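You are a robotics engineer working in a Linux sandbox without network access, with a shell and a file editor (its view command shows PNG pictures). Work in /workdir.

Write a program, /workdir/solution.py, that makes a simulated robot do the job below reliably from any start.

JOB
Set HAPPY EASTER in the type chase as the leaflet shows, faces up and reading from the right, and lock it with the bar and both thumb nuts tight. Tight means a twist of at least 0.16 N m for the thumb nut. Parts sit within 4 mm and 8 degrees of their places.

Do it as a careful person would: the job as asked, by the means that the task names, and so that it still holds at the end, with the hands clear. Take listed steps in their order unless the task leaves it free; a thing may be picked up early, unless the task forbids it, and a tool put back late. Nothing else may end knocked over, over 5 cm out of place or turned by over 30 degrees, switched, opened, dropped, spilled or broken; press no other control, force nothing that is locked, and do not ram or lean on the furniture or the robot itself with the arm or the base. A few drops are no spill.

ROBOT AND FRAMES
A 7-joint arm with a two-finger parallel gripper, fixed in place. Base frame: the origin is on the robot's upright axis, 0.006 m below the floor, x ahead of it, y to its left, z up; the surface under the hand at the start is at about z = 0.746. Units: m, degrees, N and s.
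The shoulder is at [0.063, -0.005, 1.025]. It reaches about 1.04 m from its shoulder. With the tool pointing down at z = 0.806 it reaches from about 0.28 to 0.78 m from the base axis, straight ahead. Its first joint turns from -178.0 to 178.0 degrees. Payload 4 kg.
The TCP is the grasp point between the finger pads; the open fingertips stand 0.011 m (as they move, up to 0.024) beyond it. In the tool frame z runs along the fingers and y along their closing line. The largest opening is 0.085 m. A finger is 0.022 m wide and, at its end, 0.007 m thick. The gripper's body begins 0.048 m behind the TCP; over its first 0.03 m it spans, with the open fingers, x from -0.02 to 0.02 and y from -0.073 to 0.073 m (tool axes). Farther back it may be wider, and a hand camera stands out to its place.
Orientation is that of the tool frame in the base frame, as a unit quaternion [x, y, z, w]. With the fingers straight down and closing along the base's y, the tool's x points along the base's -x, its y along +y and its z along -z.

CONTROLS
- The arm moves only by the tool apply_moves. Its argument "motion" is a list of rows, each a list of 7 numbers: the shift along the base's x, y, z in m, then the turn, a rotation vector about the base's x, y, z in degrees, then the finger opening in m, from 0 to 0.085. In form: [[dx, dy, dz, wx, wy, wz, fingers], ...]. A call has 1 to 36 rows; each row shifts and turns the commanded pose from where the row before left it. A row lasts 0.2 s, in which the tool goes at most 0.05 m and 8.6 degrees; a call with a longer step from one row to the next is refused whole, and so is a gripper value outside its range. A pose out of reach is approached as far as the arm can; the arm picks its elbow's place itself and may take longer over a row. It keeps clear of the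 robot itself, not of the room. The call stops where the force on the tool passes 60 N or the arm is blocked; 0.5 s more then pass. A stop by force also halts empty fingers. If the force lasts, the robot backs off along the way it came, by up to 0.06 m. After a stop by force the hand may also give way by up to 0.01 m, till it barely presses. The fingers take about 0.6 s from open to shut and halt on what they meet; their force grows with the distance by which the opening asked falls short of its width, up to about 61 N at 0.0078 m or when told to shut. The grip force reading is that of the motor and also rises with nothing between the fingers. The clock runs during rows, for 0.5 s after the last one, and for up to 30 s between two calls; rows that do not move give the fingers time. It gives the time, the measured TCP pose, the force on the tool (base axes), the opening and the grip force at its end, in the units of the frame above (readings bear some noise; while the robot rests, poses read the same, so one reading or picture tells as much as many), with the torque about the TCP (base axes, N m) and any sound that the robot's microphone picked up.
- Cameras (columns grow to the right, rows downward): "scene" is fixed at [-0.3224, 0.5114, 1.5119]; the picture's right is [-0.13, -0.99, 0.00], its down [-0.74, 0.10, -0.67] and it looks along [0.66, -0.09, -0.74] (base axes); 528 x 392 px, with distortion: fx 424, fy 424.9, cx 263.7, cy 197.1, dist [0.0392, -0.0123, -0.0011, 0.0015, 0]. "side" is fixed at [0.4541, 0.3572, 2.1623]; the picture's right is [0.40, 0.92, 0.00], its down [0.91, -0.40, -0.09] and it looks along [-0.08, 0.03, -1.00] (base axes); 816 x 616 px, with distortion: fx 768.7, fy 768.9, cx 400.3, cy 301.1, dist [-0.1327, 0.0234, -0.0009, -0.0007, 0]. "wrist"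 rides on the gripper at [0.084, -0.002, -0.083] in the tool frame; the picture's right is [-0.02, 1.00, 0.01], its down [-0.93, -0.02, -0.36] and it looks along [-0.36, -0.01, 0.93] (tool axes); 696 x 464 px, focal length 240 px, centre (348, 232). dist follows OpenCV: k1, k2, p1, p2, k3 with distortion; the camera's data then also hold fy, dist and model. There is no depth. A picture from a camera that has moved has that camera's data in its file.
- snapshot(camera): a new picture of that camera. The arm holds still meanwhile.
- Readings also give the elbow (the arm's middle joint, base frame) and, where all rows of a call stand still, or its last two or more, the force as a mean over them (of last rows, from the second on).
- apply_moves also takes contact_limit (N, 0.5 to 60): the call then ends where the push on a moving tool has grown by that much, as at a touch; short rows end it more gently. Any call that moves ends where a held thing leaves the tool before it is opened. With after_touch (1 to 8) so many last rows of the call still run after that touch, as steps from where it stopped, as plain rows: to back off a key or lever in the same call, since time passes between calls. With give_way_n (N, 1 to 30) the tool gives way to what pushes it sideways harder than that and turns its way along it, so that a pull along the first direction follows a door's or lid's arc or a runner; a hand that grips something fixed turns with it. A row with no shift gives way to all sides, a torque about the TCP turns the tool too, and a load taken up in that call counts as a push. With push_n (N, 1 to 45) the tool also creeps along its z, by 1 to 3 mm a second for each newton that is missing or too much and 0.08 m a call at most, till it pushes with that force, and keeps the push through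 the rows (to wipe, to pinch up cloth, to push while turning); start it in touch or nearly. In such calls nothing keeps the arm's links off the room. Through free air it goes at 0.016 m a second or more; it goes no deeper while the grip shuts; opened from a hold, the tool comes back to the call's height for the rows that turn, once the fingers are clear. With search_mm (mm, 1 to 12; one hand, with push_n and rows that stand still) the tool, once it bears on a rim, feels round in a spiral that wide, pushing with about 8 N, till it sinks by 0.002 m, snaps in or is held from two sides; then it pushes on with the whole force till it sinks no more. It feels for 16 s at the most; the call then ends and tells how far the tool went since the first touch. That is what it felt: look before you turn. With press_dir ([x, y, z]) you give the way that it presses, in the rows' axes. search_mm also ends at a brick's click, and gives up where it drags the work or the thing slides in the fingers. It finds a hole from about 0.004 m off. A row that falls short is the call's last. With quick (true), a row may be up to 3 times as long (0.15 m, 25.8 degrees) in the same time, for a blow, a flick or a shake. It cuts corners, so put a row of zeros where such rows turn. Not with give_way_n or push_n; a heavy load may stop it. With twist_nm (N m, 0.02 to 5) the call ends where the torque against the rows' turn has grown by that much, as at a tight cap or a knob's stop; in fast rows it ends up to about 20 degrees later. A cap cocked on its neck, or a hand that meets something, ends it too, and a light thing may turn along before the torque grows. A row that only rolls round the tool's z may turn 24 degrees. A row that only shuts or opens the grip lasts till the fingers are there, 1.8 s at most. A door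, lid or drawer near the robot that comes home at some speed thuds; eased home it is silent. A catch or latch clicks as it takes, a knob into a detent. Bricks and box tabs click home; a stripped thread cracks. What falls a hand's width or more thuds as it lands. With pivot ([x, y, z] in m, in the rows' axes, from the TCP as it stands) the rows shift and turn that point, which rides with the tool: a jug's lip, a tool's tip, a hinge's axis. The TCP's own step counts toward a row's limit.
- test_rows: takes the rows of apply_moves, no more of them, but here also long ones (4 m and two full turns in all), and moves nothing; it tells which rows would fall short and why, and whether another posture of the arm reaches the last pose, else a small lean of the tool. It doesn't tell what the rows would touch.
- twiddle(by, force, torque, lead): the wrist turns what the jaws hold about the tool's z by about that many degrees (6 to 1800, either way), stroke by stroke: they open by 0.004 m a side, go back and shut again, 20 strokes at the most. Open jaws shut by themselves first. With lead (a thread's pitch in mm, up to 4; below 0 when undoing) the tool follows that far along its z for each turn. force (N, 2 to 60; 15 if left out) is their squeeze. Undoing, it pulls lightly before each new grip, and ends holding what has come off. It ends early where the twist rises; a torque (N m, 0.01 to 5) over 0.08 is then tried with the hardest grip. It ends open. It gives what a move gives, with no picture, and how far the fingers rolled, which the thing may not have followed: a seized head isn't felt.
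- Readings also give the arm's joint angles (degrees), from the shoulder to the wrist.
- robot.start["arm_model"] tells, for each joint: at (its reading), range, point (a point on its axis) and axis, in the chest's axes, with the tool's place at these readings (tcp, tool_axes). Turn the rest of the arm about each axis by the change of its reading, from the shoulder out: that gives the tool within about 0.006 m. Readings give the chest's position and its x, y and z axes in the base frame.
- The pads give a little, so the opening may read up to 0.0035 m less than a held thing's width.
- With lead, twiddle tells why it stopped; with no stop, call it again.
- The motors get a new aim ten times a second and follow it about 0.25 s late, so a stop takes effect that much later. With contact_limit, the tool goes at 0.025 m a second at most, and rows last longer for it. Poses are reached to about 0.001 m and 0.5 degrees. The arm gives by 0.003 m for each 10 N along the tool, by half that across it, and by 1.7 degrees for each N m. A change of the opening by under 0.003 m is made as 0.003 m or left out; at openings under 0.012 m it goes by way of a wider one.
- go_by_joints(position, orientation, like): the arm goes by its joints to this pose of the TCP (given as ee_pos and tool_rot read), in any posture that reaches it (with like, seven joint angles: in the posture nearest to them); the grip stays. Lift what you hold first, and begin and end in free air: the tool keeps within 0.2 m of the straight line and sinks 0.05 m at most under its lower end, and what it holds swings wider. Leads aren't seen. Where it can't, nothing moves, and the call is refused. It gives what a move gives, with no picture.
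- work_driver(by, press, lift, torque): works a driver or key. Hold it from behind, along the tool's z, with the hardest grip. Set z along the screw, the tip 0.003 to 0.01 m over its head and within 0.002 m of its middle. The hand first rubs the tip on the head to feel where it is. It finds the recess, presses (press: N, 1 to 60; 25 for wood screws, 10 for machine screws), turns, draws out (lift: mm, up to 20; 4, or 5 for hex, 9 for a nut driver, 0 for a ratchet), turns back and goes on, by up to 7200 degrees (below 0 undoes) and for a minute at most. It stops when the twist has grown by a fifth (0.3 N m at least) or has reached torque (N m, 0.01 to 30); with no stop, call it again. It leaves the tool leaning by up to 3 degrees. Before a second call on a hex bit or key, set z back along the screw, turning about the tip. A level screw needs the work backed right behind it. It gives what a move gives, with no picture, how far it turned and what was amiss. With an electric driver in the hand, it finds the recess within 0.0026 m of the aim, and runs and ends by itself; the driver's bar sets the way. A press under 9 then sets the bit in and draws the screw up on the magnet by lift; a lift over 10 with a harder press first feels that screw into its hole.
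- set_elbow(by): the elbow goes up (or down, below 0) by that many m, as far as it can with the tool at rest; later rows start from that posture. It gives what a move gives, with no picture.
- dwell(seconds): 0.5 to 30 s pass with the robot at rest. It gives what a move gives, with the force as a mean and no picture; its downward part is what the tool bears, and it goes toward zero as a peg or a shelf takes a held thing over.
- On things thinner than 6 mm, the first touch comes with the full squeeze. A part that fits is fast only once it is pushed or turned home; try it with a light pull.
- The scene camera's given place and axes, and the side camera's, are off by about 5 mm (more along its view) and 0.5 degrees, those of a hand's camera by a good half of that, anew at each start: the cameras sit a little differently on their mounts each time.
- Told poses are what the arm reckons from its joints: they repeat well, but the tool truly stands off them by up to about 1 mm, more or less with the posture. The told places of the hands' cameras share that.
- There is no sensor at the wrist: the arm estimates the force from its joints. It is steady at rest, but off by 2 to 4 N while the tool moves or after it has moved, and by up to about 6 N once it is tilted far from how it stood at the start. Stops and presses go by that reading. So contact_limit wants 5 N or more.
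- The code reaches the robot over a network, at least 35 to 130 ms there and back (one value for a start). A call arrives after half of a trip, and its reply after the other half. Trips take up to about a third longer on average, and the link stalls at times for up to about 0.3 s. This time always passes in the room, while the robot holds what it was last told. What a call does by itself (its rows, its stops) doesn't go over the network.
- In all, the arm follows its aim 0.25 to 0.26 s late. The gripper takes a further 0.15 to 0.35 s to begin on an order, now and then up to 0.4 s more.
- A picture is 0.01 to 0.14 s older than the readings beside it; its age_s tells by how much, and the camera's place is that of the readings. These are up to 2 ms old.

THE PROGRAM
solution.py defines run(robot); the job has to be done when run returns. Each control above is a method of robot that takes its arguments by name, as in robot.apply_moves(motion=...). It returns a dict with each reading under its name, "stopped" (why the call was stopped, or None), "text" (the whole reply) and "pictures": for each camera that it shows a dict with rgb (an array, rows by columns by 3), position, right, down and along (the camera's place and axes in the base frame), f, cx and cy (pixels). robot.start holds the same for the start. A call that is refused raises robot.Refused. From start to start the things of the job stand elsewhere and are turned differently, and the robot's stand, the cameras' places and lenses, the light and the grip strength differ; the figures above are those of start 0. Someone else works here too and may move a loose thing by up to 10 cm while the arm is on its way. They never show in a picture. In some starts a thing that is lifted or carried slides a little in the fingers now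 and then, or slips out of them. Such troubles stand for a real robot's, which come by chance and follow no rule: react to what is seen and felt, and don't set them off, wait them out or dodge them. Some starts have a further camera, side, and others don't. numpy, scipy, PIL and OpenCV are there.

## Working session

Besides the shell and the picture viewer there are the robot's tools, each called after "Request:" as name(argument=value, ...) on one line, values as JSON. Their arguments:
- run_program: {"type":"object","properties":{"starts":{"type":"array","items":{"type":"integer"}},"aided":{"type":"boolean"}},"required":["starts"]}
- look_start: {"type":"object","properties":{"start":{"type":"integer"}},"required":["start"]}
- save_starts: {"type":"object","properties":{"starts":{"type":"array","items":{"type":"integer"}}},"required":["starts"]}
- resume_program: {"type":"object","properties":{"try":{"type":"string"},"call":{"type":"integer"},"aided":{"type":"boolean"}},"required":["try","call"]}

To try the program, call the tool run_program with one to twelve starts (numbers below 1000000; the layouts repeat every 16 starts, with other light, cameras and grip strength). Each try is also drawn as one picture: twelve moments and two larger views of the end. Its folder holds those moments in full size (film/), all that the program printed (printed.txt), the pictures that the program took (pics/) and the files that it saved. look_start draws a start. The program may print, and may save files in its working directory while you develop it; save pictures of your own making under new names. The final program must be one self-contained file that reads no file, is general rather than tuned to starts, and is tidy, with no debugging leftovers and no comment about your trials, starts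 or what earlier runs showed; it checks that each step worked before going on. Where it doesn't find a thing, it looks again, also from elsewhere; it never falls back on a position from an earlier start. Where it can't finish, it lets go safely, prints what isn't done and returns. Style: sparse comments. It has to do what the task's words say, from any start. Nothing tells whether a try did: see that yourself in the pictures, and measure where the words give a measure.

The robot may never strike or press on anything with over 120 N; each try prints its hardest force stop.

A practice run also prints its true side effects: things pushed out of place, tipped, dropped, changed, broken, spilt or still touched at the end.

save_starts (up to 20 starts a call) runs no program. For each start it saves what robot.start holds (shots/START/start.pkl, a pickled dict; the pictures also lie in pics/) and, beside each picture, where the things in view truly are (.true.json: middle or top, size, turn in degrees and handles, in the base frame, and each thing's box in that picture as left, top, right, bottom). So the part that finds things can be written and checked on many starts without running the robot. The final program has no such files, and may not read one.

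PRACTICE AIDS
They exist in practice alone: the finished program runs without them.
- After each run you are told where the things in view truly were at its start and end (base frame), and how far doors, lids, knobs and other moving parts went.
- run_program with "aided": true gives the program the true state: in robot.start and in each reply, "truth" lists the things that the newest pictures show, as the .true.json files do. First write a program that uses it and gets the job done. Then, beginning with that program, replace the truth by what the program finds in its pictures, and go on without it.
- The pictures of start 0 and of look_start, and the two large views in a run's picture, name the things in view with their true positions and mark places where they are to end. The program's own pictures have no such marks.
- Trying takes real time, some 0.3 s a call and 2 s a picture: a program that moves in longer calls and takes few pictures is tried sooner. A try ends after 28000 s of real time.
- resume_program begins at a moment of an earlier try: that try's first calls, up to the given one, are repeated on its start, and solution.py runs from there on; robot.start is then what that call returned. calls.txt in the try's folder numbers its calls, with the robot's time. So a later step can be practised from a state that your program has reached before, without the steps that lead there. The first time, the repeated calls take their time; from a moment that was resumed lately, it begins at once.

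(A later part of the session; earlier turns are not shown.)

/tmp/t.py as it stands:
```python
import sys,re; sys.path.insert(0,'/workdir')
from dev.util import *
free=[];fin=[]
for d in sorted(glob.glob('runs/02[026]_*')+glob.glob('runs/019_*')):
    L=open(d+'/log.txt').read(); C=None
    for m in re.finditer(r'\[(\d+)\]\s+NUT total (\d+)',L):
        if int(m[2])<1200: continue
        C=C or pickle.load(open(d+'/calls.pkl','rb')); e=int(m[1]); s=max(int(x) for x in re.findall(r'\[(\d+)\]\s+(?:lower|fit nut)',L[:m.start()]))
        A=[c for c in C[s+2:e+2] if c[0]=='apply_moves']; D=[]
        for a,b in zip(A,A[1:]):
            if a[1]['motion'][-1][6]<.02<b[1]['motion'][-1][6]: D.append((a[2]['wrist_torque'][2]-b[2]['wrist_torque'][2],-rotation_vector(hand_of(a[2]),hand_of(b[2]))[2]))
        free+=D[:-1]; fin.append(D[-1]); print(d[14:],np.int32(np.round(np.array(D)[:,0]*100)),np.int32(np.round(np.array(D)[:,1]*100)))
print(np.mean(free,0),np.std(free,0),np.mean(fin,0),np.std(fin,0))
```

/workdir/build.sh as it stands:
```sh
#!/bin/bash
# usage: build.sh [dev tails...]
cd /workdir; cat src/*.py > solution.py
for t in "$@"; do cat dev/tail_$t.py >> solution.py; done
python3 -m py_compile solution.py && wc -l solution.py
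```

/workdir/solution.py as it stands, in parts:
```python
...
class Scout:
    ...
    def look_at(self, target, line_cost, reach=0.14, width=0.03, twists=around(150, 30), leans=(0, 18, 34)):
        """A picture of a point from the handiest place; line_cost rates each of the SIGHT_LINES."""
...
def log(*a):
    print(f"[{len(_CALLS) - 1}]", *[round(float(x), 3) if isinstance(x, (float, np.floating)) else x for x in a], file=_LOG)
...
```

Request:
resume_program(try="029_start139", call=341)

```text
start 139: the program ran to its end; ended at 1492 s after 705 calls; force stops 0; side effects: none; picture: runs/031_start139/film.png
truly, at the start (base frame, m): type chase middle [0.604, 0.065, 0.751], turned 114.0 degrees; daisy ornament block middle [0.37, 0.248, 0.749], turned -78.0 degrees; letter h block middle [0.519, -0.302, 0.758], turned 112.0 degrees; letter a block middle [0.696, 0.46, 0.749], turned 144.0 degrees; letter p block middle [0.365, 0.366, 0.749], turned 37.0 degrees; letter p block middle [0.345, -0.146, 0.749], turned 107.0 degrees; letter y block middle [0.672, 0.23, 0.749], turned -6.0 degrees; daisy ornament block middle [0.354, -0.065, 0.749], turned 58.0 degrees; letter e block middle [0.372, 0.455, 0.749], turned 71.0 degrees; letter a block middle [0.345, -0.297, 0.749], turned 144.0 degrees; letter s block middle [0.569, 0.434, 0.758], turned -97.0 degrees; letter t block middle [0.515, -0.097, 0.758], turned 113.0 degrees; letter e block middle [0.432, 0.274, 0.758], turned 170.0 degrees; letter r block middle [0.575, -0.107, 0.758], turned 166.0 degrees; egg ornament block middle [0.65, 0.377, 0.749], turned 143.0 degrees; lock bar middle [0.677, -0.225, 0.749], turned 29.0 degrees
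truly, at the end (base frame, m): type chase middle [0.608, 0.07, 0.751], turned 112.0 degrees; daisy ornament block middle [0.606, 0.011, 0.754], turned -67.0 degrees; letter h block middle [0.572, 0.094, 0.754], turned 112.0 degrees; letter a block middle [0.58, 0.077, 0.754], turned 112.0 degrees; letter p block middle [0.593, 0.045, 0.754], turned 113.0 degrees; letter p block middle [0.587, 0.06, 0.754], turned 113.0 degrees; letter y block middle [0.6, 0.028, 0.754], turned 112.0 degrees; daisy ornament block middle [0.566, 0.11, 0.754], turned -68.0 degrees; letter e block middle [0.635, 0.064, 0.754], turned 112.0 degrees; letter a block middle [0.615, 0.11, 0.754], turned 112.0 degrees; letter s block middle [0.622, 0.095, 0.754], turned 112.0 degrees; letter t block middle [0.629, 0.079, 0.754], turned 112.0 degrees; letter e block middle [0.609, 0.127, 0.754], turned 112.0 degrees; letter r block middle [0.641, 0.048, 0.754], turned 112.0 degrees; egg ornament block middle [0.648, 0.03, 0.754], turned 113.0 degrees; lock bar middle [0.607, 0.069, 0.749], turned -68.0 degrees
done
```

```bash
cd /workdir; grep -E 'NUT|!!' runs/031_start139/log.txt | sed -E 's/\(h[-0-9.]+\)//g' | sed -E 's/idle.*(.{420})$/ \1/'
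```

```text
[244]   NUT total 2661 sweep 312 depth 3.0  :6 L0 312:15 L-1 312:3 L0 312:7 L-10 222:5 12:9 12:7 12:21 12:19 12:3 12:2 12:1 4:7 L2 12:12 12:-7 12:15 12:9 12:12 12:6 12:13 12:6 12:0 12:13 12:19 12:3 12:8 12:8 12:6 12:16 12:15 12:15 12:3 12:18 12:8 12:10 12:12 12:15 12:-2 12:2 L0 12:-8 12:7 12:13 12:31 31 34 25 23 24 19 20 27 26 25 33 18 21 19 22 15 15 1 12 0 7S:-2 16 32 19 32 22 34 40 19 22 14 28 21 -4 22 23 21 7 7 11S:19 34 37 35 26 L21 L3 7S:3 28 31 32 42 L24
[690]   NUT total 3029 sweep 120 depth 3.0   12:19 12:4 12:-4 12:7 9S:15 22 L15 27 6 3 13 15 -4 0 12:13 5S:4 23 30 31 38 28 28 24 26 27 17 26 10 3 9 11 14 12:1 6S:10 36 25 28 38 23 20 20 15 22 28 28 17 0 9 23 9 11 3 L0 12:31 25 12 13 4 2 20 12:17 4S:7 26 36 27 23 37 21 11 18 19 14 28 24 25 20 2 -2 0 15 12:22 12:12 12:21 8:7 L-3 12:17 12:7 12:-12 4S:-6 21 28 35 31 L25 L0 12:16 12:24 13 8 7 -18 -4 3 7S:12 34 41 21 19 L1 L-1 12:17 12:17 12:7 9S:14 39 18 20 33 L17
```

```bash
cd /workdir; ./build.sh log job; cp solution.py dev/sol_032.py; cat > dev/an.sh <<'E'
#!/bin/bash
# anomalies of a run
cd /workdir
for d in runs/$1_start*; do echo "== $(basename $d) $(grep NUT $d/log.txt | sed -E 's/.*total ([0-9]+) sweep ([0-9]+).* (\S+)$/[\1 \2 \3]/' | tr '\n' ' ')"; grep -E '!!|overview t|False $|take (block|B|N)|Error' $d/log.txt | grep -v -E 'advance|look_at.*no place to look|in_place bar' | sed -E 's/  +/ /g; s/ yaw 0.0 tilt 0.0\) s0.00/)/; s/grip\([^)]*\) //' | cut -c1-120 | uniq | tail -${2:-8}; done
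E
chmod +x dev/an.sh
```

```text
2108 solution.py
```

Request:
run_program(starts=[5008,5009,5010,5011,5012,5013,5014,5017,5018,5022,5023,5024])

```text
start 5008: the program ran to its end; ended at 1471 s after 870 calls; force stops 0; side effects: none; picture: runs/032_start5008/film.png
truly, at the start (base frame, m): type chase middle [0.435, 0.503, 0.76], turned -102.0 degrees; daisy ornament block middle [0.255, 0.823, 0.758], turned -58.0 degrees; letter h block middle [0.304, 0.679, 0.766], turned 99.0 degrees; letter a block middle [0.576, 0.123, 0.766], turned 1.0 degrees; letter p block middle [0.522, 0.217, 0.766], turned 17.0 degrees; letter p block middle [0.129, 0.695, 0.766], turned 30.0 degrees; letter y block middle [0.297, 0.563, 0.766], turned -39.0 degrees; daisy ornament block middle [0.652, 0.426, 0.758], turned -43.0 degrees; letter e block middle [0.341, 0.763, 0.758], turned 29.0 degrees; letter a block middle [0.698, 0.346, 0.758], turned -66.0 degrees; letter s block middle [0.022, 0.643, 0.758], turned 115.0 degrees; letter t block middle [0.419, 0.186, 0.758], turned -70.0 degrees; letter e block middle [0.214, 0.589, 0.766], turned 31.0 degrees; letter r block middle [0.456, 0.153, 0.758], turned 32.0 degrees; egg ornament block middle [0.359, 0.72, 0.758], turned 111.0 degrees; lock bar middle [0.605, 0.324, 0.76], turned 128.0 degrees
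truly, at the end (base frame, m): type chase middle [0.434, 0.503, 0.76], turned -100.0 degrees; daisy ornament block middle [0.469, 0.555, 0.763], turned 80.0 degrees; letter h block middle [0.452, 0.46, 0.763], turned -100.0 degrees; letter a block middle [0.455, 0.48, 0.763], turned -100.0 degrees; letter p block middle [0.459, 0.5, 0.763], turned -100.0 degrees; letter p block middle [0.462, 0.518, 0.763], turned -100.0 degrees; letter y block middle [0.466, 0.537, 0.763], turned -100.0 degrees; daisy ornament block middle [0.448, 0.442, 0.763], turned -100.0 degrees; letter e block middle [0.412, 0.525, 0.763], turned -100.0 degrees; letter a block middle [0.403, 0.47, 0.763], turned -100.0 degrees; letter s block middle [0.406, 0.489, 0.763], turned -100.0 degrees; letter t block middle [0.409, 0.507, 0.763], turned -100.0 degrees; letter e block middle [0.399, 0.451, 0.763], turned -100.0 degrees; letter r block middle [0.415, 0.543, 0.763], turned -100.0 degrees; egg ornament block middle [0.419, 0.562, 0.763], turned -100.0 degrees; lock bar middle [0.434, 0.503, 0.757], turned 80.0 degrees
HAPPY EASTER is set and both nuts are tight.

start 5009: the program ran to its end; ended at 1263 s after 716 calls; force stops 0; side effects: none; picture: runs/032_start5009/film.png
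truly, at the start (base frame, m): type chase middle [0.326, 0.437, 0.763], turned -119.0 degrees; daisy ornament block middle [0.264, 0.644, 0.769], turned -170.0 degrees; letter h block middle [0.36, 0.295, 0.761], turned 125.0 degrees; letter a block middle [0.112, 0.708, 0.769], turned 106.0 degrees; letter p block middle [0.551, 0.16, 0.769], turned -42.0 degrees; letter p block middle [0.337, 0.253, 0.761], turned -162.0 degrees; letter y block middle [0.25, 0.583, 0.761], turned -139.0 degrees; daisy ornament block middle [0.543, 0.453, 0.761], turned 176.0 degrees; letter e block middle [0.273, 0.707, 0.761], turned -94.0 degrees; letter a block middle [0.442, 0.38, 0.761], turned -116.0 degrees; letter s block middle [-0.025, 0.657, 0.769], turned 23.0 degrees; letter t block middle [0.134, 0.553, 0.769], turned -122.0 degrees; letter e block middle [0.188, 0.72, 0.769], turned 96.0 degrees; letter r block middle [0.529, 0.098, 0.761], turned -72.0 degrees; egg ornament block middle [0.063, 0.526, 0.761], turned 139.0 degrees; lock bar middle [0.585, 0.301, 0.763], turned 124.0 degrees
truly, at the end (base frame, m): type chase middle [0.322, 0.435, 0.763], turned -121.0 degrees; daisy ornament block middle [0.314, 0.374, 0.766], turned -121.0 degrees; letter h block middle [0.323, 0.39, 0.766], turned 59.0 degrees; letter a block middle [0.283, 0.415, 0.766], turned -121.0 degrees; letter p block middle [0.352, 0.438, 0.766], turned -121.0 degrees; letter p block middle [0.343, 0.423, 0.766], turned -121.0 degrees; letter y block middle [0.362, 0.454, 0.766], turned -121.0 degrees; daisy ornament block middle [0.371, 0.469, 0.766], turned -121.0 degrees; letter e block middle [0.274, 0.4, 0.766], turned -121.0 degrees; letter a block middle [0.333, 0.407,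 0.766], turned -121.0 degrees; letter s block middle [0.292, 0.431, 0.766], turned -121.0 degrees; letter t block middle [0.301, 0.446, 0.766], turned -121.0 degrees; letter e block middle [0.31, 0.461, 0.766], turned -121.0 degrees; letter r block middle [0.319, 0.477, 0.766], turned -121.0 degrees; egg ornament block middle [0.329, 0.494, 0.766], turned -121.0 degrees; lock bar middle [0.322, 0.434, 0.76], turned -121.0 degrees
HAPPY EASTER is set and both nuts are tight.

start 5010: the program ran to its end; ended at 1329 s after 873 calls; force stops 0; side effects: none; picture: runs/032_start5010/film.png
truly, at the start (base frame, m): type chase middle [0.498, 0.004, 0.751], turned 133.0 degrees; daisy ornament block middle [0.593, 0.315, 0.756], turned 142.0 degrees; letter h block middle [0.59, -0.217, 0.749], turned 136.0 degrees; letter a block middle [0.328, 0.276, 0.749], turned -66.0 degrees; letter p block middle [0.345, 0.375, 0.749], turned 81.0 degrees; letter p block middle [0.274, -0.257, 0.749], turned 96.0 degrees; letter y block middle [0.424, -0.291, 0.756], turned -116.0 degrees; daisy ornament block middle [0.325, -0.196, 0.749], turned 112.0 degrees; letter e block middle [0.585, 0.214, 0.756], turned -75.0 degrees; letter a block middle [0.517, 0.187, 0.756], turned -117.0 degrees; letter s block middle [0.457, 0.186, 0.756], turned -65.0 degrees; letter t block middle [0.278, -0.184, 0.749], turned -118.0 degrees; letter e block middle [0.558, 0.316, 0.756], turned -8.0 degrees; letter r block middle [0.592, -0.162, 0.749], turned -53.0 degrees; egg ornament block middle [0.658, 0.223, 0.749], turned 105.0 degrees; lock bar middle [0.504, -0.317, 0.751], turned -75.0 degrees
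truly, at the end (base frame, m): type chase middle [0.499, 0.005, 0.751], turned 132.0 degrees; daisy ornament block middle [0.519, -0.054, 0.754], turned 133.0 degrees; letter h block middle [0.454, 0.017, 0.754], turned -47.0 degrees; letter a block middle [0.491, 0.049, 0.754], turned 132.0 degrees; letter p block middle [0.493, -0.026, 0.754], turned 133.0 degrees; letter p block middle [0.481, -0.013, 0.754], turned 133.0 degrees; letter y block middle [0.506, -0.04, 0.754], turned 132.0 degrees; daisy ornament block middle [0.442, 0.03, 0.754], turned -47.0 degrees; letter e block middle [0.479, 0.063, 0.754], turned 132.0 degrees; letter a block middle [0.468, 0.002, 0.754], turned 133.0 degrees; letter s block middle [0.504, 0.035, 0.754], turned 132.0 degrees; letter t block middle [0.515, 0.021, 0.754], turned 132.0 degrees; letter e block middle [0.528, 0.008, 0.754], turned 133.0 degrees; letter r block middle [0.54, -0.005, 0.754], turned 133.0 degrees; egg ornament block middle [0.553, -0.019, 0.754], turned 133.0 degrees; lock bar middle [0.498, 0.005, 0.748], turned 132.0 degrees
HAPPY EASTER is set and both nuts are tight.

start 5011: the program ran to its end; ended at 1155 s after 720 calls; force stops 0; side effects: none; picture: runs/032_start5011/film.png
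truly, at the start (base frame, m): type chase middle [0.371, 0.375, 0.754], turned -103.0 degrees; daisy ornament block middle [0.31, 0.623, 0.752], turned 58.0 degrees; letter h block middle [0.653, 0.205, 0.752], turned 61.0 degrees; letter a block middle [0.191, 0.43, 0.752], turned 19.0 degrees; letter p block middle [0.053, 0.605, 0.759], turned -41.0 degrees; letter p block middle [0.569, 0.25, 0.759], turned 100.0 degrees; letter y block middle [0.506, 0.086, 0.759], turned -156.0 degrees; daisy ornament block middle [0.418, 0.193, 0.759], turned 153.0 degrees; letter e block middle [-0.006, 0.521, 0.752], turned -42.0 degrees; letter a block middle [0.612, 0.29, 0.752], turned 72.0 degrees; letter s block middle [0.235, 0.715, 0.752], turned -32.0 degrees; letter t block middle [0.492, 0.028, 0.759], turned -154.0 degrees; letter e block middle [0.158, 0.4, 0.752], turned -77.0 degrees; letter r block middle [0.224, 0.493, 0.759], turned -51.0 degrees; egg ornament block middle [0.329, 0.576, 0.752], turned -79.0 degrees; lock bar middle [0.525, 0.207, 0.754], turned 142.0 degrees
truly, at the end (base frame, m): type chase middle [0.37, 0.376, 0.754], turned -103.0 degrees; daisy ornament block middle [0.407, 0.424, 0.757], turned -104.0 degrees; letter h block middle [0.385, 0.333, 0.757], turned -103.0 degrees; letter a block middle [0.39, 0.353, 0.757], turned -103.0 degrees; letter p block middle [0.398, 0.389, 0.757], turned -103.0 degrees; letter p block middle [0.394, 0.371, 0.757], turned -103.0 degrees; letter y block middle [0.403, 0.407, 0.757], turned -103.0 degrees; daisy ornament block middle [0.381, 0.316, 0.757], turned 77.0 degrees; letter e block middle [0.351, 0.398, 0.757], turned -103.0 degrees; letter a block middle [0.338, 0.346, 0.757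], turned -103.0 degrees; letter s block middle [0.342, 0.364, 0.757], turned -103.0 degrees; letter t block middle [0.347, 0.381, 0.757], turned -103.0 degrees; letter e block middle [0.334, 0.328, 0.757], turned -103.0 degrees; letter r block middle [0.355, 0.416, 0.757], turned -103.0 degrees; egg ornament block middle [0.36, 0.435, 0.757], turned -103.0 degrees; lock bar middle [0.371, 0.376, 0.751], turned -103.0 degrees
HAPPY EASTER is set and both nuts are tight.

start 5012: the program ran to its end; ended at 1260 s after 758 calls; force stops 0; side effects: none; picture: runs/032_start5012/film.png
truly, at the start (base frame, m): type chase middle [0.434, 0.377, 0.745], turned -52.0 degrees; daisy ornament block middle [0.08, 0.437, 0.743], turned 59.0 degrees; letter h block middle [0.259, 0.554, 0.751], turned 166.0 degrees; letter a block middle [0.483, 0.193, 0.751], turned -125.0 degrees; letter p block middle [0.247, 0.719, 0.743], turned 9.0 degrees; letter p block middle [0.224, 0.459, 0.751], turned -168.0 degrees; letter y block middle [0.339, 0.474, 0.743], turned 46.0 degrees; daisy ornament block middle [0.601, -0.006, 0.751], turned -19.0 degrees; letter e block middle [0.097, 0.542, 0.751], turned -178.0 degrees; letter a block middle [0.403, 0.072, 0.743], turned 140.0 degrees; letter s block middle [0.283, 0.417, 0.743], turned 122.0 degrees; letter t block middle [0.353, 0.13, 0.743], turned 113.0 degrees; letter e block middle [0.156, 0.657, 0.751], turned -65.0 degrees; letter r block middle [0.692, 0.207, 0.743], turned 34.0 degrees; egg ornament block middle [0.505, 0.137, 0.751], turned -147.0 degrees; lock bar middle [0.632, 0.151, 0.745], turned 135.0 degrees
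truly, at the end (base frame, m): type chase middle [0.432, 0.383, 0.745], turned -65.0 degrees; daisy ornament block middle [0.474, 0.344, 0.748], turned 115.0 degrees; letter h block middle [0.467, 0.359, 0.748], turned -65.0 degrees; letter a block middle [0.459, 0.377, 0.748], turned -65.0 degrees; letter p block middle [0.445, 0.408, 0.748], turned -66.0 degrees; letter p block middle [0.452, 0.393, 0.748], turned -66.0 degrees; letter y block middle [0.438, 0.424, 0.748], turned -66.0 degrees; daisy ornament block middle [0.431, 0.439, 0.748], turned -66.0 degrees; letter e block middle [0.432, 0.326, 0.748], turned -65.0 degrees; letter a block middle [0.425, 0.342, 0.748], turned -65.0 degrees; letter s block middle [0.418, 0.357, 0.748], turned -65.0 degrees; letter t block middle [0.412, 0.373, 0.748], turned -65.0 degrees; letter e block middle [0.405, 0.387, 0.748], turned -65.0 degrees; letter r block middle [0.397, 0.403, 0.748], turned -65.0 degrees; egg ornament block middle [0.39, 0.42, 0.748], turned -65.0 degrees; lock bar middle [0.432, 0.383, 0.743], turned -65.0 degrees
HAPPY EASTER is set and both nuts are tight.

start 5013: the program ran to its end; ended at 1696 s after 902 calls; force stops 0; side effects: none; picture: runs/032_start5013/film.png
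truly, at the start (base frame, m): type chase middle [0.571, 0.049, 0.748], turned 159.0 degrees; daisy ornament block middle [0.514, -0.141, 0.754], turned 141.0 degrees; letter h block middle [0.438, -0.224, 0.745], turned -1.0 degrees; letter a block middle [0.668, 0.424, 0.747], turned -98.0 degrees; letter p block middle [0.359, 0.353, 0.747], turned -99.0 degrees; letter p block middle [0.534, 0.446, 0.754], turned 87.0 degrees; letter y block middle [0.45, 0.418, 0.754], turned -81.0 degrees; daisy ornament block middle [0.692, -0.256, 0.754], turned -121.0 degrees; letter e block middle [0.371, 0.425, 0.747], turned 10.0 degrees; letter a block middle [0.455, -0.186, 0.754], turned 163.0 degrees; letter s block middle [0.363, 0.206, 0.747], turned 22.0 degrees; letter t block middle [0.703, -0.204, 0.75], turned -49.0 degrees; letter e block middle [0.54, 0.235, 0.754], turned -135.0 degrees; letter r block middle [0.725, -0.148, 0.747], turned 19.0 degrees; egg ornament block middle [0.413, 0.223, 0.747], turned -171.0 degrees; lock bar middle [0.628, -0.182, 0.749], turned 92.0 degrees
truly, at the end (base frame, m): type chase middle [0.57, 0.047, 0.748], turned 156.0 degrees; daisy ornament block middle [0.511, 0.047, 0.751], turned 156.0 degrees; letter h block middle [0.526, 0.04, 0.751], turned -24.0 degrees; letter a block middle [0.546, 0.083, 0.751], turned 156.0 degrees; letter p block middle [0.561, 0.026, 0.751], turned 156.0 degrees; letter p block middle [0.577, 0.019, 0.751], turned 157.0 degrees; letter y block middle [0.593, 0.011, 0.751], turned 157.0 degrees; daisy ornament block middle [0.61, 0.004, 0.751], turned -24.0 degrees; letter e block middle [0.594, 0.062, 0.751], turned 156.0 degrees; letter a block middle [0.544, 0.033, 0.751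], turned 156.0 degrees; letter s block middle [0.563, 0.076, 0.751], turned 156.0 degrees; letter t block middle [0.578, 0.069, 0.751], turned 156.0 degrees; letter e block middle [0.53, 0.09, 0.751], turned 156.0 degrees; letter r block middle [0.61, 0.055, 0.751], turned 156.0 degrees; egg ornament block middle [0.627, 0.047, 0.751], turned 156.0 degrees; lock bar middle [0.569, 0.047, 0.746], turned 156.0 degrees
HAPPY EASTER is set and both nuts are tight.

start 5014: the program ran to its end; ended at 1454 s after 843 calls; force stops 0; side effects: none; picture: runs/032_start5014/film.png
truly, at the start (base frame, m): type chase middle [0.342, 0.38, 0.762], turned 44.0 degrees; daisy ornament block middle [0.206, 0.424, 0.756], turned 106.0 degrees; letter h block middle [0.4, 0.104, 0.76], turned 49.0 degrees; letter a block middle [0.013, 0.644, 0.758], turned 144.0 degrees; letter p block middle [0.232, 0.506, 0.768], turned 33.0 degrees; letter p block middle [0.694, 0.262, 0.76], turned 100.0 degrees; letter y block middle [0.562, 0.124, 0.768], turned -12.0 degrees; daisy ornament block middle [0.349, 0.156, 0.76], turned -142.0 degrees; letter e block middle [0.247, 0.627, 0.76], turned 165.0 degrees; letter a block middle [0.473, 0.212, 0.768], turned 85.0 degrees; letter s block middle [0.015, 0.433, 0.76], turned -137.0 degrees; letter t block middle [0.143, 0.449, 0.768], turned 56.0 degrees; letter e block middle [0.176, 0.706, 0.76], turned 41.0 degrees; letter r block middle [0.569, 0.382, 0.76], turned -146.0 degrees; egg ornament block middle [0.008, 0.583, 0.768], turned 102.0 degrees; lock bar middle [0.604, 0.26, 0.762], turned -53.0 degrees
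truly, at the end (base frame, m): type chase middle [0.343, 0.381, 0.762], turned 44.0 degrees; daisy ornament block middle [0.368, 0.439, 0.765], turned 44.0 degrees; letter h block middle [0.354, 0.427, 0.765], turned 44.0 degrees; letter a block middle [0.388, 0.39, 0.765], turned 44.0 degrees; letter p block middle [0.325, 0.399, 0.765], turned 44.0 degrees; letter p block middle [0.312, 0.386, 0.765], turned 44.0 degrees; letter y block middle [0.298, 0.373, 0.765], turned 44.0 degrees; daisy ornament block middle [0.284, 0.359, 0.765], turned 44.0 degrees; letter e block middle [0.401, 0.403, 0.765], turned 44.0 degrees; letter a block middle [0.339, 0.412, 0.765], turned 44.0 degrees; letter s block middle [0.374, 0.376, 0.765], turned 44.0 degrees; letter t block middle [0.361, 0.364, 0.765], turned 44.0 degrees; letter e block middle [0.347, 0.352, 0.765], turned 44.0 degrees; letter r block middle [0.334, 0.339, 0.765], turned 44.0 degrees; egg ornament block middle [0.32, 0.325, 0.765], turned 44.0 degrees; lock bar middle [0.342, 0.381, 0.759], turned -136.0 degrees
HAPPY EASTER is set and both nuts are tight.

start 5017: the program ran to its end; ended at 1367 s after 774 calls; force stops 0; side effects: none; picture: runs/032_start5017/film.png
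truly, at the start (base frame, m): type chase middle [0.386, 0.384, 0.754], turned 19.0 degrees; daisy ornament block middle [0.313, 0.672, 0.752], turned 67.0 degrees; letter h block middle [0.615, 0.159, 0.76], turned -170.0 degrees; letter a block middle [0.006, 0.559, 0.752], turned -25.0 degrees; letter p block middle [0.665, 0.172, 0.76], turned 116.0 degrees; letter p block middle [0.35, 0.126, 0.752], turned -175.0 degrees; letter y block middle [0.492, 0.181, 0.76], turned 19.0 degrees; daisy ornament block middle [0.262, 0.551, 0.76], turned 61.0 degrees; letter e block middle [0.192, 0.619, 0.76], turned 82.0 degrees; letter a block middle [0.381, 0.197, 0.752], turned 146.0 degrees; letter s block middle [0.265, 0.728, 0.752], turned 87.0 degrees; letter t block middle [0.684, 0.227, 0.75], turned 17.0 degrees; letter e block middle [0.184, 0.732, 0.752], turned 35.0 degrees; letter r block middle [0.147, 0.444, 0.76], turned -135.0 degrees; egg ornament block middle [0.046, 0.524, 0.752], turned 39.0 degrees; lock bar middle [0.52, 0.298, 0.751], turned 39.0 degrees
truly, at the end (base frame, m): type chase middle [0.386, 0.385, 0.754], turned 20.0 degrees; daisy ornament block middle [0.324, 0.389, 0.757], turned 20.0 degrees; letter h block middle [0.415, 0.422, 0.757], turned 20.0 degrees; letter a block middle [0.43, 0.375, 0.757], turned 20.0 degrees; letter p block middle [0.359, 0.402, 0.757], turned 20.0 degrees; letter p block middle [0.377, 0.408, 0.757], turned 20.0 degrees; letter y block middle [0.341, 0.395, 0.757], turned 20.0 degrees; daisy ornament block middle [0.432, 0.429, 0.757], turned -160.0 degrees; letter e block middle [0.448, 0.381, 0.757], turned 20.0 degrees; letter a block middle [0.395, 0.415, 0.757], turned 20.0 degrees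; letter s block middle [0.413, 0.368, 0.757], turned 20.0 degrees; letter t block middle [0.396, 0.361, 0.757], turned 20.0 degrees; letter e block middle [0.378, 0.355, 0.757], turned 20.0 degrees; letter r block middle [0.361, 0.348, 0.757], turned 20.0 degrees; egg ornament block middle [0.342, 0.342, 0.757], turned 20.0 degrees; lock bar middle [0.385, 0.385, 0.751], turned -160.0 degrees
HAPPY EASTER is set and both nuts are tight.

start 5018: the program ran to its end; ended at 1213 s after 702 calls; force stops 0; side effects: none; picture: runs/032_start5018/film.png
truly, at the start (base frame, m): type chase middle [0.434, -0.034, 0.745], turned 9.0 degrees; daisy ornament block middle [0.637, 0.263, 0.743], turned 162.0 degrees; letter h block middle [0.523, 0.193, 0.751], turned -11.0 degrees; letter a block middle [0.506, -0.297, 0.751], turned 131.0 degrees; letter p block middle [0.31, 0.157, 0.743], turned -36.0 degrees; letter p block middle [0.381, -0.173, 0.751], turned 23.0 degrees; letter y block middle [0.5, -0.185, 0.751], turned 135.0 degrees; daisy ornament block middle [0.403, 0.36, 0.751], turned 53.0 degrees; letter e block middle [0.439, -0.253, 0.751], turned -51.0 degrees; letter a block middle [0.292, -0.178, 0.743], turned 82.0 degrees; letter s block middle [0.464, 0.123, 0.743], turned -17.0 degrees; letter t block middle [0.432, -0.327, 0.751], turned 66.0 degrees; letter e block middle [0.328, 0.323, 0.743], turned -76.0 degrees; letter r block middle [0.381, 0.144, 0.751], turned 129.0 degrees; egg ornament block middle [0.618, 0.354, 0.743], turned -161.0 degrees; lock bar middle [0.584, -0.226, 0.738], turned 80.0 degrees
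truly, at the end (base frame, m): type chase middle [0.437, -0.036, 0.745], turned 10.0 degrees; daisy ornament block middle [0.484, -0.004, 0.748], turned 10.0 degrees; letter h block middle [0.468, -0.007, 0.748], turned 10.0 degrees; letter a block middle [0.474, -0.051, 0.748], turned 10.0 degrees; letter p block middle [0.416, -0.017, 0.748], turned 10.0 degrees; letter p block middle [0.432, -0.014, 0.748], turned 10.0 degrees; letter y block middle [0.398, -0.02, 0.748], turned 10.0 degrees; daisy ornament block middle [0.381, -0.022, 0.748], turned 10.0 degrees; letter e block middle [0.492, -0.049, 0.748], turned 10.0 degrees; letter a block middle [0.449, -0.01, 0.748], turned 10.0 degrees; letter s block middle [0.458, -0.055, 0.748], turned 10.0 degrees; letter t block middle [0.442, -0.058, 0.748], turned 10.0 degrees; letter e block middle [0.425, -0.061, 0.748], turned 10.0 degrees; letter r block middle [0.409, -0.063, 0.748], turned 11.0 degrees; egg ornament block middle [0.391, -0.067, 0.748], turned 11.0 degrees; lock bar middle [0.437, -0.035, 0.743], turned -170.0 degrees
HAPPY EASTER is set and both nuts are tight.

start 5022: the program ran to its end; ended at 1631 s after 898 calls; force stops 0; side effects: none; picture: runs/032_start5022/film.png
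truly, at the start (base frame, m): type chase middle [0.338, 0.438, 0.751], turned -150.0 degrees; daisy ornament block middle [0.126, 0.472, 0.746], turned -151.0 degrees; letter h block middle [0.59, 0.139, 0.749], turned 125.0 degrees; letter a block middle [0.302, 0.682, 0.749], turned 79.0 degrees; letter p block middle [0.162, 0.568, 0.758], turned -164.0 degrees; letter p block middle [0.647, 0.323, 0.75], turned 133.0 degrees; letter y block middle [0.202, 0.77, 0.749], turned -160.0 degrees; daisy ornament block middle [0.348, 0.17, 0.749], turned -2.0 degrees; letter e block middle [0.497, 0.396, 0.758], turned 164.0 degrees; letter a block middle [0.572, 0.419, 0.749], turned -170.0 degrees; letter s block middle [0.018, 0.698, 0.758], turned -13.0 degrees; letter t block middle [0.389, 0.352, 0.747], turned 119.0 degrees; letter e block middle [0.053, 0.482, 0.749], turned -81.0 degrees; letter r block middle [0.099, 0.706, 0.758], turned -43.0 degrees; egg ornament block middle [-0.052, 0.607, 0.749], turned -117.0 degrees; lock bar middle [0.542, 0.316, 0.752], turned 148.0 degrees
truly, at the end (base frame, m): type chase middle [0.338, 0.438, 0.751], turned -151.0 degrees; daisy ornament block middle [0.302, 0.391, 0.754], turned 29.0 degrees; letter h block middle [0.317, 0.4, 0.754], turned -151.0 degrees; letter a block middle [0.296, 0.44, 0.754], turned -151.0 degrees; letter p block middle [0.35, 0.418, 0.754], turned -151.0 degrees; letter p block middle [0.365, 0.426, 0.754], turned -151.0 degrees; letter y block middle [0.381, 0.435, 0.754], turned -151.0 degrees; daisy ornament block middle [0.396, 0.443, 0.754], turned -151.0 degrees; letter e block middle [0.28, 0.432, 0.754], turned -151.0 degrees; letter a block middle [0.334, 0.409, 0.754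], turned -151.0 degrees; letter s block middle [0.311, 0.449, 0.754], turned -151.0 degrees; letter t block middle [0.326, 0.457, 0.754], turned -151.0 degrees; letter e block middle [0.341, 0.465, 0.754], turned -151.0 degrees; letter r block middle [0.356, 0.474, 0.754], turned -151.0 degrees; egg ornament block middle [0.372, 0.483, 0.754], turned -150.0 degrees; lock bar middle [0.339, 0.438, 0.749], turned -151.0 degrees
HAPPY EASTER is set and both nuts are tight.

start 5023: the program ran to its end; ended at 1221 s after 719 calls; force stops 0; side effects: none; picture: runs/032_start5023/film.png
truly, at the start (base frame, m): type chase middle [0.361, 0.358, 0.746], turned -97.0 degrees; daisy ornament block middle [0.238, 0.621, 0.74], turned 57.0 degrees; letter h block middle [0.661, 0.057, 0.748], turned 83.0 degrees; letter a block middle [0.113, 0.394, 0.744], turned -41.0 degrees; letter p block middle [0.33, 0.583, 0.744], turned 116.0 degrees; letter p block middle [0.141, 0.456, 0.752], turned -89.0 degrees; letter y block middle [0.02, 0.424, 0.744], turned 72.0 degrees; daisy ornament block middle [0.422, 0.122, 0.744], turned -49.0 degrees; letter e block middle [0.261, 0.649, 0.744], turned -41.0 degrees; letter a block middle [0.481, 0.036, 0.744], turned 143.0 degrees; letter s block middle [0.114, 0.643, 0.752], turned -124.0 degrees; letter t block middle [0.49, 0.175, 0.752], turned 11.0 degrees; letter e block middle [0.519, 0.094, 0.752], turned -6.0 degrees; letter r block middle [0.442, 0.084, 0.744], turned -93.0 degrees; egg ornament block middle [0.125, 0.605, 0.752], turned 32.0 degrees; lock bar middle [0.661, 0.27, 0.744], turned -167.0 degrees
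truly, at the end (base frame, m): type chase middle [0.362, 0.358, 0.746], turned -97.0 degrees; daisy ornament block middle [0.393, 0.409, 0.749], turned 83.0 degrees; letter h block middle [0.382, 0.317, 0.749], turned -97.0 degrees; letter a block middle [0.384, 0.337, 0.749], turned -97.0 degrees; letter p block middle [0.386, 0.356, 0.749], turned -97.0 degrees; letter p block middle [0.389, 0.373, 0.749], turned -97.0 degrees; letter y block middle [0.391, 0.392, 0.749], turned -97.0 degrees; daisy ornament block middle [0.379, 0.3, 0.749], turned -97.0 degrees; letter e block middle [0.331, 0.307, 0.749], turned -97.0 degrees; letter a block middle [0.334, 0.325, 0.749], turned -97.0 degrees; letter s block middle [0.336, 0.343, 0.749], turned -97.0 degrees; letter t block middle [0.339, 0.36, 0.749], turned -97.0 degrees; letter e block middle [0.341, 0.377, 0.749], turned -97.0 degrees; letter r block middle [0.344, 0.395, 0.749], turned -98.0 degrees; egg ornament block middle [0.346, 0.415, 0.749], turned -97.0 degrees; lock bar middle [0.363, 0.357, 0.743], turned 83.0 degrees
HAPPY EASTER is set and both nuts are tight.

start 5024: the program ran to its end; ended at 1925 s after 1096 calls; force stops 0; side effects: none; picture: runs/032_start5024/film.png
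truly, at the start (base frame, m): type chase middle [0.435, 0.503, 0.76], turned -102.0 degrees; daisy ornament block middle [0.255, 0.823, 0.758], turned -58.0 degrees; letter h block middle [0.304, 0.679, 0.766], turned 99.0 degrees; letter a block middle [0.576, 0.123, 0.766], turned 1.0 degrees; letter p block middle [0.522, 0.217, 0.766], turned 17.0 degrees; letter p block middle [0.129, 0.695, 0.766], turned 30.0 degrees; letter y block middle [0.297, 0.563, 0.766], turned -39.0 degrees; daisy ornament block middle [0.652, 0.426, 0.758], turned -43.0 degrees; letter e block middle [0.341, 0.763, 0.758], turned 29.0 degrees; letter a block middle [0.697, 0.345, 0.758], turned -67.0 degrees; letter s block middle [0.022, 0.643, 0.758], turned 115.0 degrees; letter t block middle [0.419, 0.186, 0.758], turned -70.0 degrees; letter e block middle [0.214, 0.589, 0.766], turned 31.0 degrees; letter r block middle [0.456, 0.153, 0.758], turned 32.0 degrees; egg ornament block middle [0.359, 0.72, 0.758], turned 111.0 degrees; lock bar middle [0.605, 0.324, 0.76], turned 128.0 degrees
truly, at the end (base frame, m): type chase middle [0.436, 0.504, 0.76], turned -102.0 degrees; daisy ornament block middle [0.472, 0.555, 0.763], turned 78.0 degrees; letter h block middle [0.452, 0.46, 0.763], turned -102.0 degrees; letter a block middle [0.456, 0.48, 0.763], turned -102.0 degrees; letter p block middle [0.461, 0.499, 0.763], turned -102.0 degrees; letter p block middle [0.464, 0.518, 0.763], turned -102.0 degrees; letter y block middle [0.468, 0.537, 0.763], turned -102.0 degrees; daisy ornament block middle [0.449, 0.442, 0.763], turned -102.0 degrees; letter e block middle [0.399, 0.453, 0.763], turned -102.0 degrees; letter a block middle [0.403, 0.472, 0.763], turned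 -102.0 degrees; letter s block middle [0.407, 0.49, 0.763], turned -102.0 degrees; letter t block middle [0.411, 0.508, 0.763], turned -102.0 degrees; letter e block middle [0.415, 0.527, 0.763], turned -102.0 degrees; letter r block middle [0.419, 0.545, 0.763], turned -102.0 degrees; egg ornament block middle [0.423, 0.565, 0.763], turned -102.0 degrees; lock bar middle [0.436, 0.505, 0.757], turned 78.0 degrees
HAPPY EASTER is set and both nuts are tight.
```

```bash
cd /workdir; dev/an.sh 032
```

```text
== 032_start5008 [2081 312 L77] [2075 96 L53] 
[324] take block(697.4 344.9 745.9 yaw 114.0 tilt 0.0) s0.90 t=535
[330] !! take block(697.4 344.9 745.9 yaw 114.0 tilt 0.0) s0.90 it slid in the fingers
== 032_start5009 [2079 312 L57] [2073 312 L56] 
[127] !! take bar(586.1 302.3 759.4 yaw 124.0 tilt 13.0) s0.93 the fingers did not close on it
== 032_start5010 [2258 312 L28] [2215 312 L26] 
== 032_start5011 [2551 312 L27] [2546 312 L26] 
== 032_start5012 [2228 312 L35] [2234 312 L60] 
[347] !! take nut(562.3 64.4 739.1 yaw -133.6 tilt 0.0) s0.89 it is not where it was
== 032_start5013 [2383 312 L40] [2408 312 L38] 
[384] !! put_in S(18.6 -23.6 0.0) stopped in row 15: the held thing left the tool; the commanded pose is now the measure
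[385] !! recover it slipped out of the fingers
== 032_start5014 [2434 312 L28] [2452 312 L32] 
[222] !! take P(693.7 262.5 747.6 yaw 100.5 tilt 0.0) s0.93 it is not where it was
[288] in_place daisy(-55.4 25.1 0.0) -> False 
[377] take block(21.6 635.9 758.2 yaw 52.3 tilt 90.0) s0.87 t=642
== 032_start5017 [2629 312 L48] [2647 312 L36] 
[337] !! take E(184.4 731.7 741.1 yaw 35.2 tilt 0.0) s0.85 it slid in the fingers
[340] !! set_down [ 57 620 772 122 18 -29] it slid in the fingers
== 032_start5018 [2564 312 L37] [2568 312 L39] 
== 032_start5022 [2571 312 L42] [2583 312 L55] 
[117] !! look_at [127 472 742] there is no clear way for the hand
[130] !! look_at [ 16 696 753] there is no clear way for the hand
[299] !! take Y(394.5 342.4 747.2 yaw 130.4 tilt 90.0) s0.76 it slid in the fingers
[481] !! set_down [ 71 538 768 18 -28 -9] there is no clear way for the hand
[482] !! set_down [ 66 572 769 -56 -22 34] there is no clear way for the hand
[486] !! set_down [ 66 572 768 -56 -23 34] it slid in the fingers
== 032_start5023 [1928 312 L37] [1940 312 L46] 
== 032_start5024 [2076 312 L36] [2094 144 L74] 
[421] take block(695.5 345.5 747.1 yaw 23.3 tilt 0.0) s0.85 t=831
[427] !! take block(695.5 345.5 747.1 yaw 23.3 tilt 0.0) s0.85 it slid in the fingers
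[561] !! put_in S(19.9 -25.3 0.0) it slid in the fingers
```

```bash
cd /workdir && ls && wc -l src/*.py && grep NUT runs/032_start5012/log.txt | head -80
```

```text
__pycache__
build.sh
dev
geo.py
old
pics
runs
shots
show_truth.py
solution.py
src
start0
v
  134 src/10_core.py
  133 src/20_view.py
  145 src/30_fit.py
  162 src/40_parts.py
  143 src/50_arm.py
   98 src/60_map.py
  103 src/65_terrain.py
  248 src/70_find.py
  328 src/80_look.py
  135 src/85_plan.py
  112 src/88_nut.py
  242 src/90_job.py
 1983 total
[555]   NUT total 2228 sweep 312 depth 3.0 idle -0.09 312:-2(h4.3) L0 312:-8(h3.6) L3 312:-8(h2.8) L-10 312:-6(h2.0) L3 312:-9(h1.1) L2 12:-14(h1.2) 48:-7(h1.1) 12:-15(h1.1) 12:-5(h1.0) 12:-19(h1.0) 12:-7(h1.0) 12:-14(h0.9) 12:-4(h0.9) 12:-11(h0.9) 12:-16(h0.8) 12:-17(h0.8) 12:-8(h0.8) 12:-10(h0.7) 12:-11(h0.7) 12:-13(h0.7) 12:-9(h0.6) 12:-13(h0.6) 12:-9(h0.6) 12:-10(h0.5) 12:-11(h0.5) 12:1(h0.5) 12:-20(h0.4) 12:-8(h0.4) L2 12:-7(h0.5) 12:-8(h0.5) 12:-10(h0.4) 12:-4(h0.4) 12:-14(h0.4) 12:-10(h0.3) 12:-12(h0.3) 12:-10(h0.3) 12:-4(h0.2) 12:-11(h0.2) 12:-4(h0.2) 12:-10(h0.1) 12:-12(h0.1) 12:-11(h0.1) 12:-8(h0.0) 12:4(h-0.0) 12:-7(h-0.0) 12:9(h-0.1) -10 -15 4 0 -6 -3 12:-5(h-0.1) 12:-3(h-0.2) 12:-1(h-0.2) 12:-16(h-0.2) 12:-19(h-0.3) 12:-1(h-0.3) 12:-6(h-0.3) L-3 12:-11(h-0.4) 12:9(h-0.4) -11 -12 13 18 7 25 28 D1.3 14 D1.3 15 D1.8 34 D1.8 L35
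[743]   NUT total 2234 sweep 312 depth 6.0 idle -0.08 312:-7(h4.4) L6 312:-16(h3.6) L-8 312:1(h2.9) L-1 312:1(h2.1) L2 312:-3(h1.4) L9 102:-12(h1.1) 12:-9(h1.1) 12:-13(h1.0) 12:-12(h1.0) 12:-6(h1.0) 12:-21(h0.9) 12:2(h0.9) 12:-13(h0.9) 12:-7(h0.8) 12:-11(h0.8) 12:-14(h0.8) 12:-8(h0.7) 12:-2(h0.7) 12:-6(h0.7) 12:0(h0.6) 12:-14(h0.6) 12:-8(h0.6) 12:0(h0.5) 4:-6(h0.5) L2 12:-8(h0.5) 12:-8(h0.5) 12:-2(h0.4) 12:-9(h0.4) 12:-17(h0.4) 12:-11(h0.3) 12:-14(h0.3) 12:-11(h0.3) 12:-12(h0.2) 12:-5(h0.2) 12:-4(h0.2) 12:-11(h0.1) 12:-10(h0.1) 12:-12(h0.1) 12:-7(h0.0) 12:-10(h0.0) 12:-1(h-0.0) 12:-5(h-0.1) 12:-7(h-0.1) 12:-8(h-0.1) 12:-1(h-0.2) 12:-13(h-0.2) 12:-9(h-0.2) 12:-6(h-0.3) 12:-18(h-0.3) 12:-9(h-0.3) L-1 12:-21(h-0.2) 12:12(h-0.2) -13 16 -11 2 -3 23 20 10 9 D1.9 2 D1.9 17 41 38 44 L60
```

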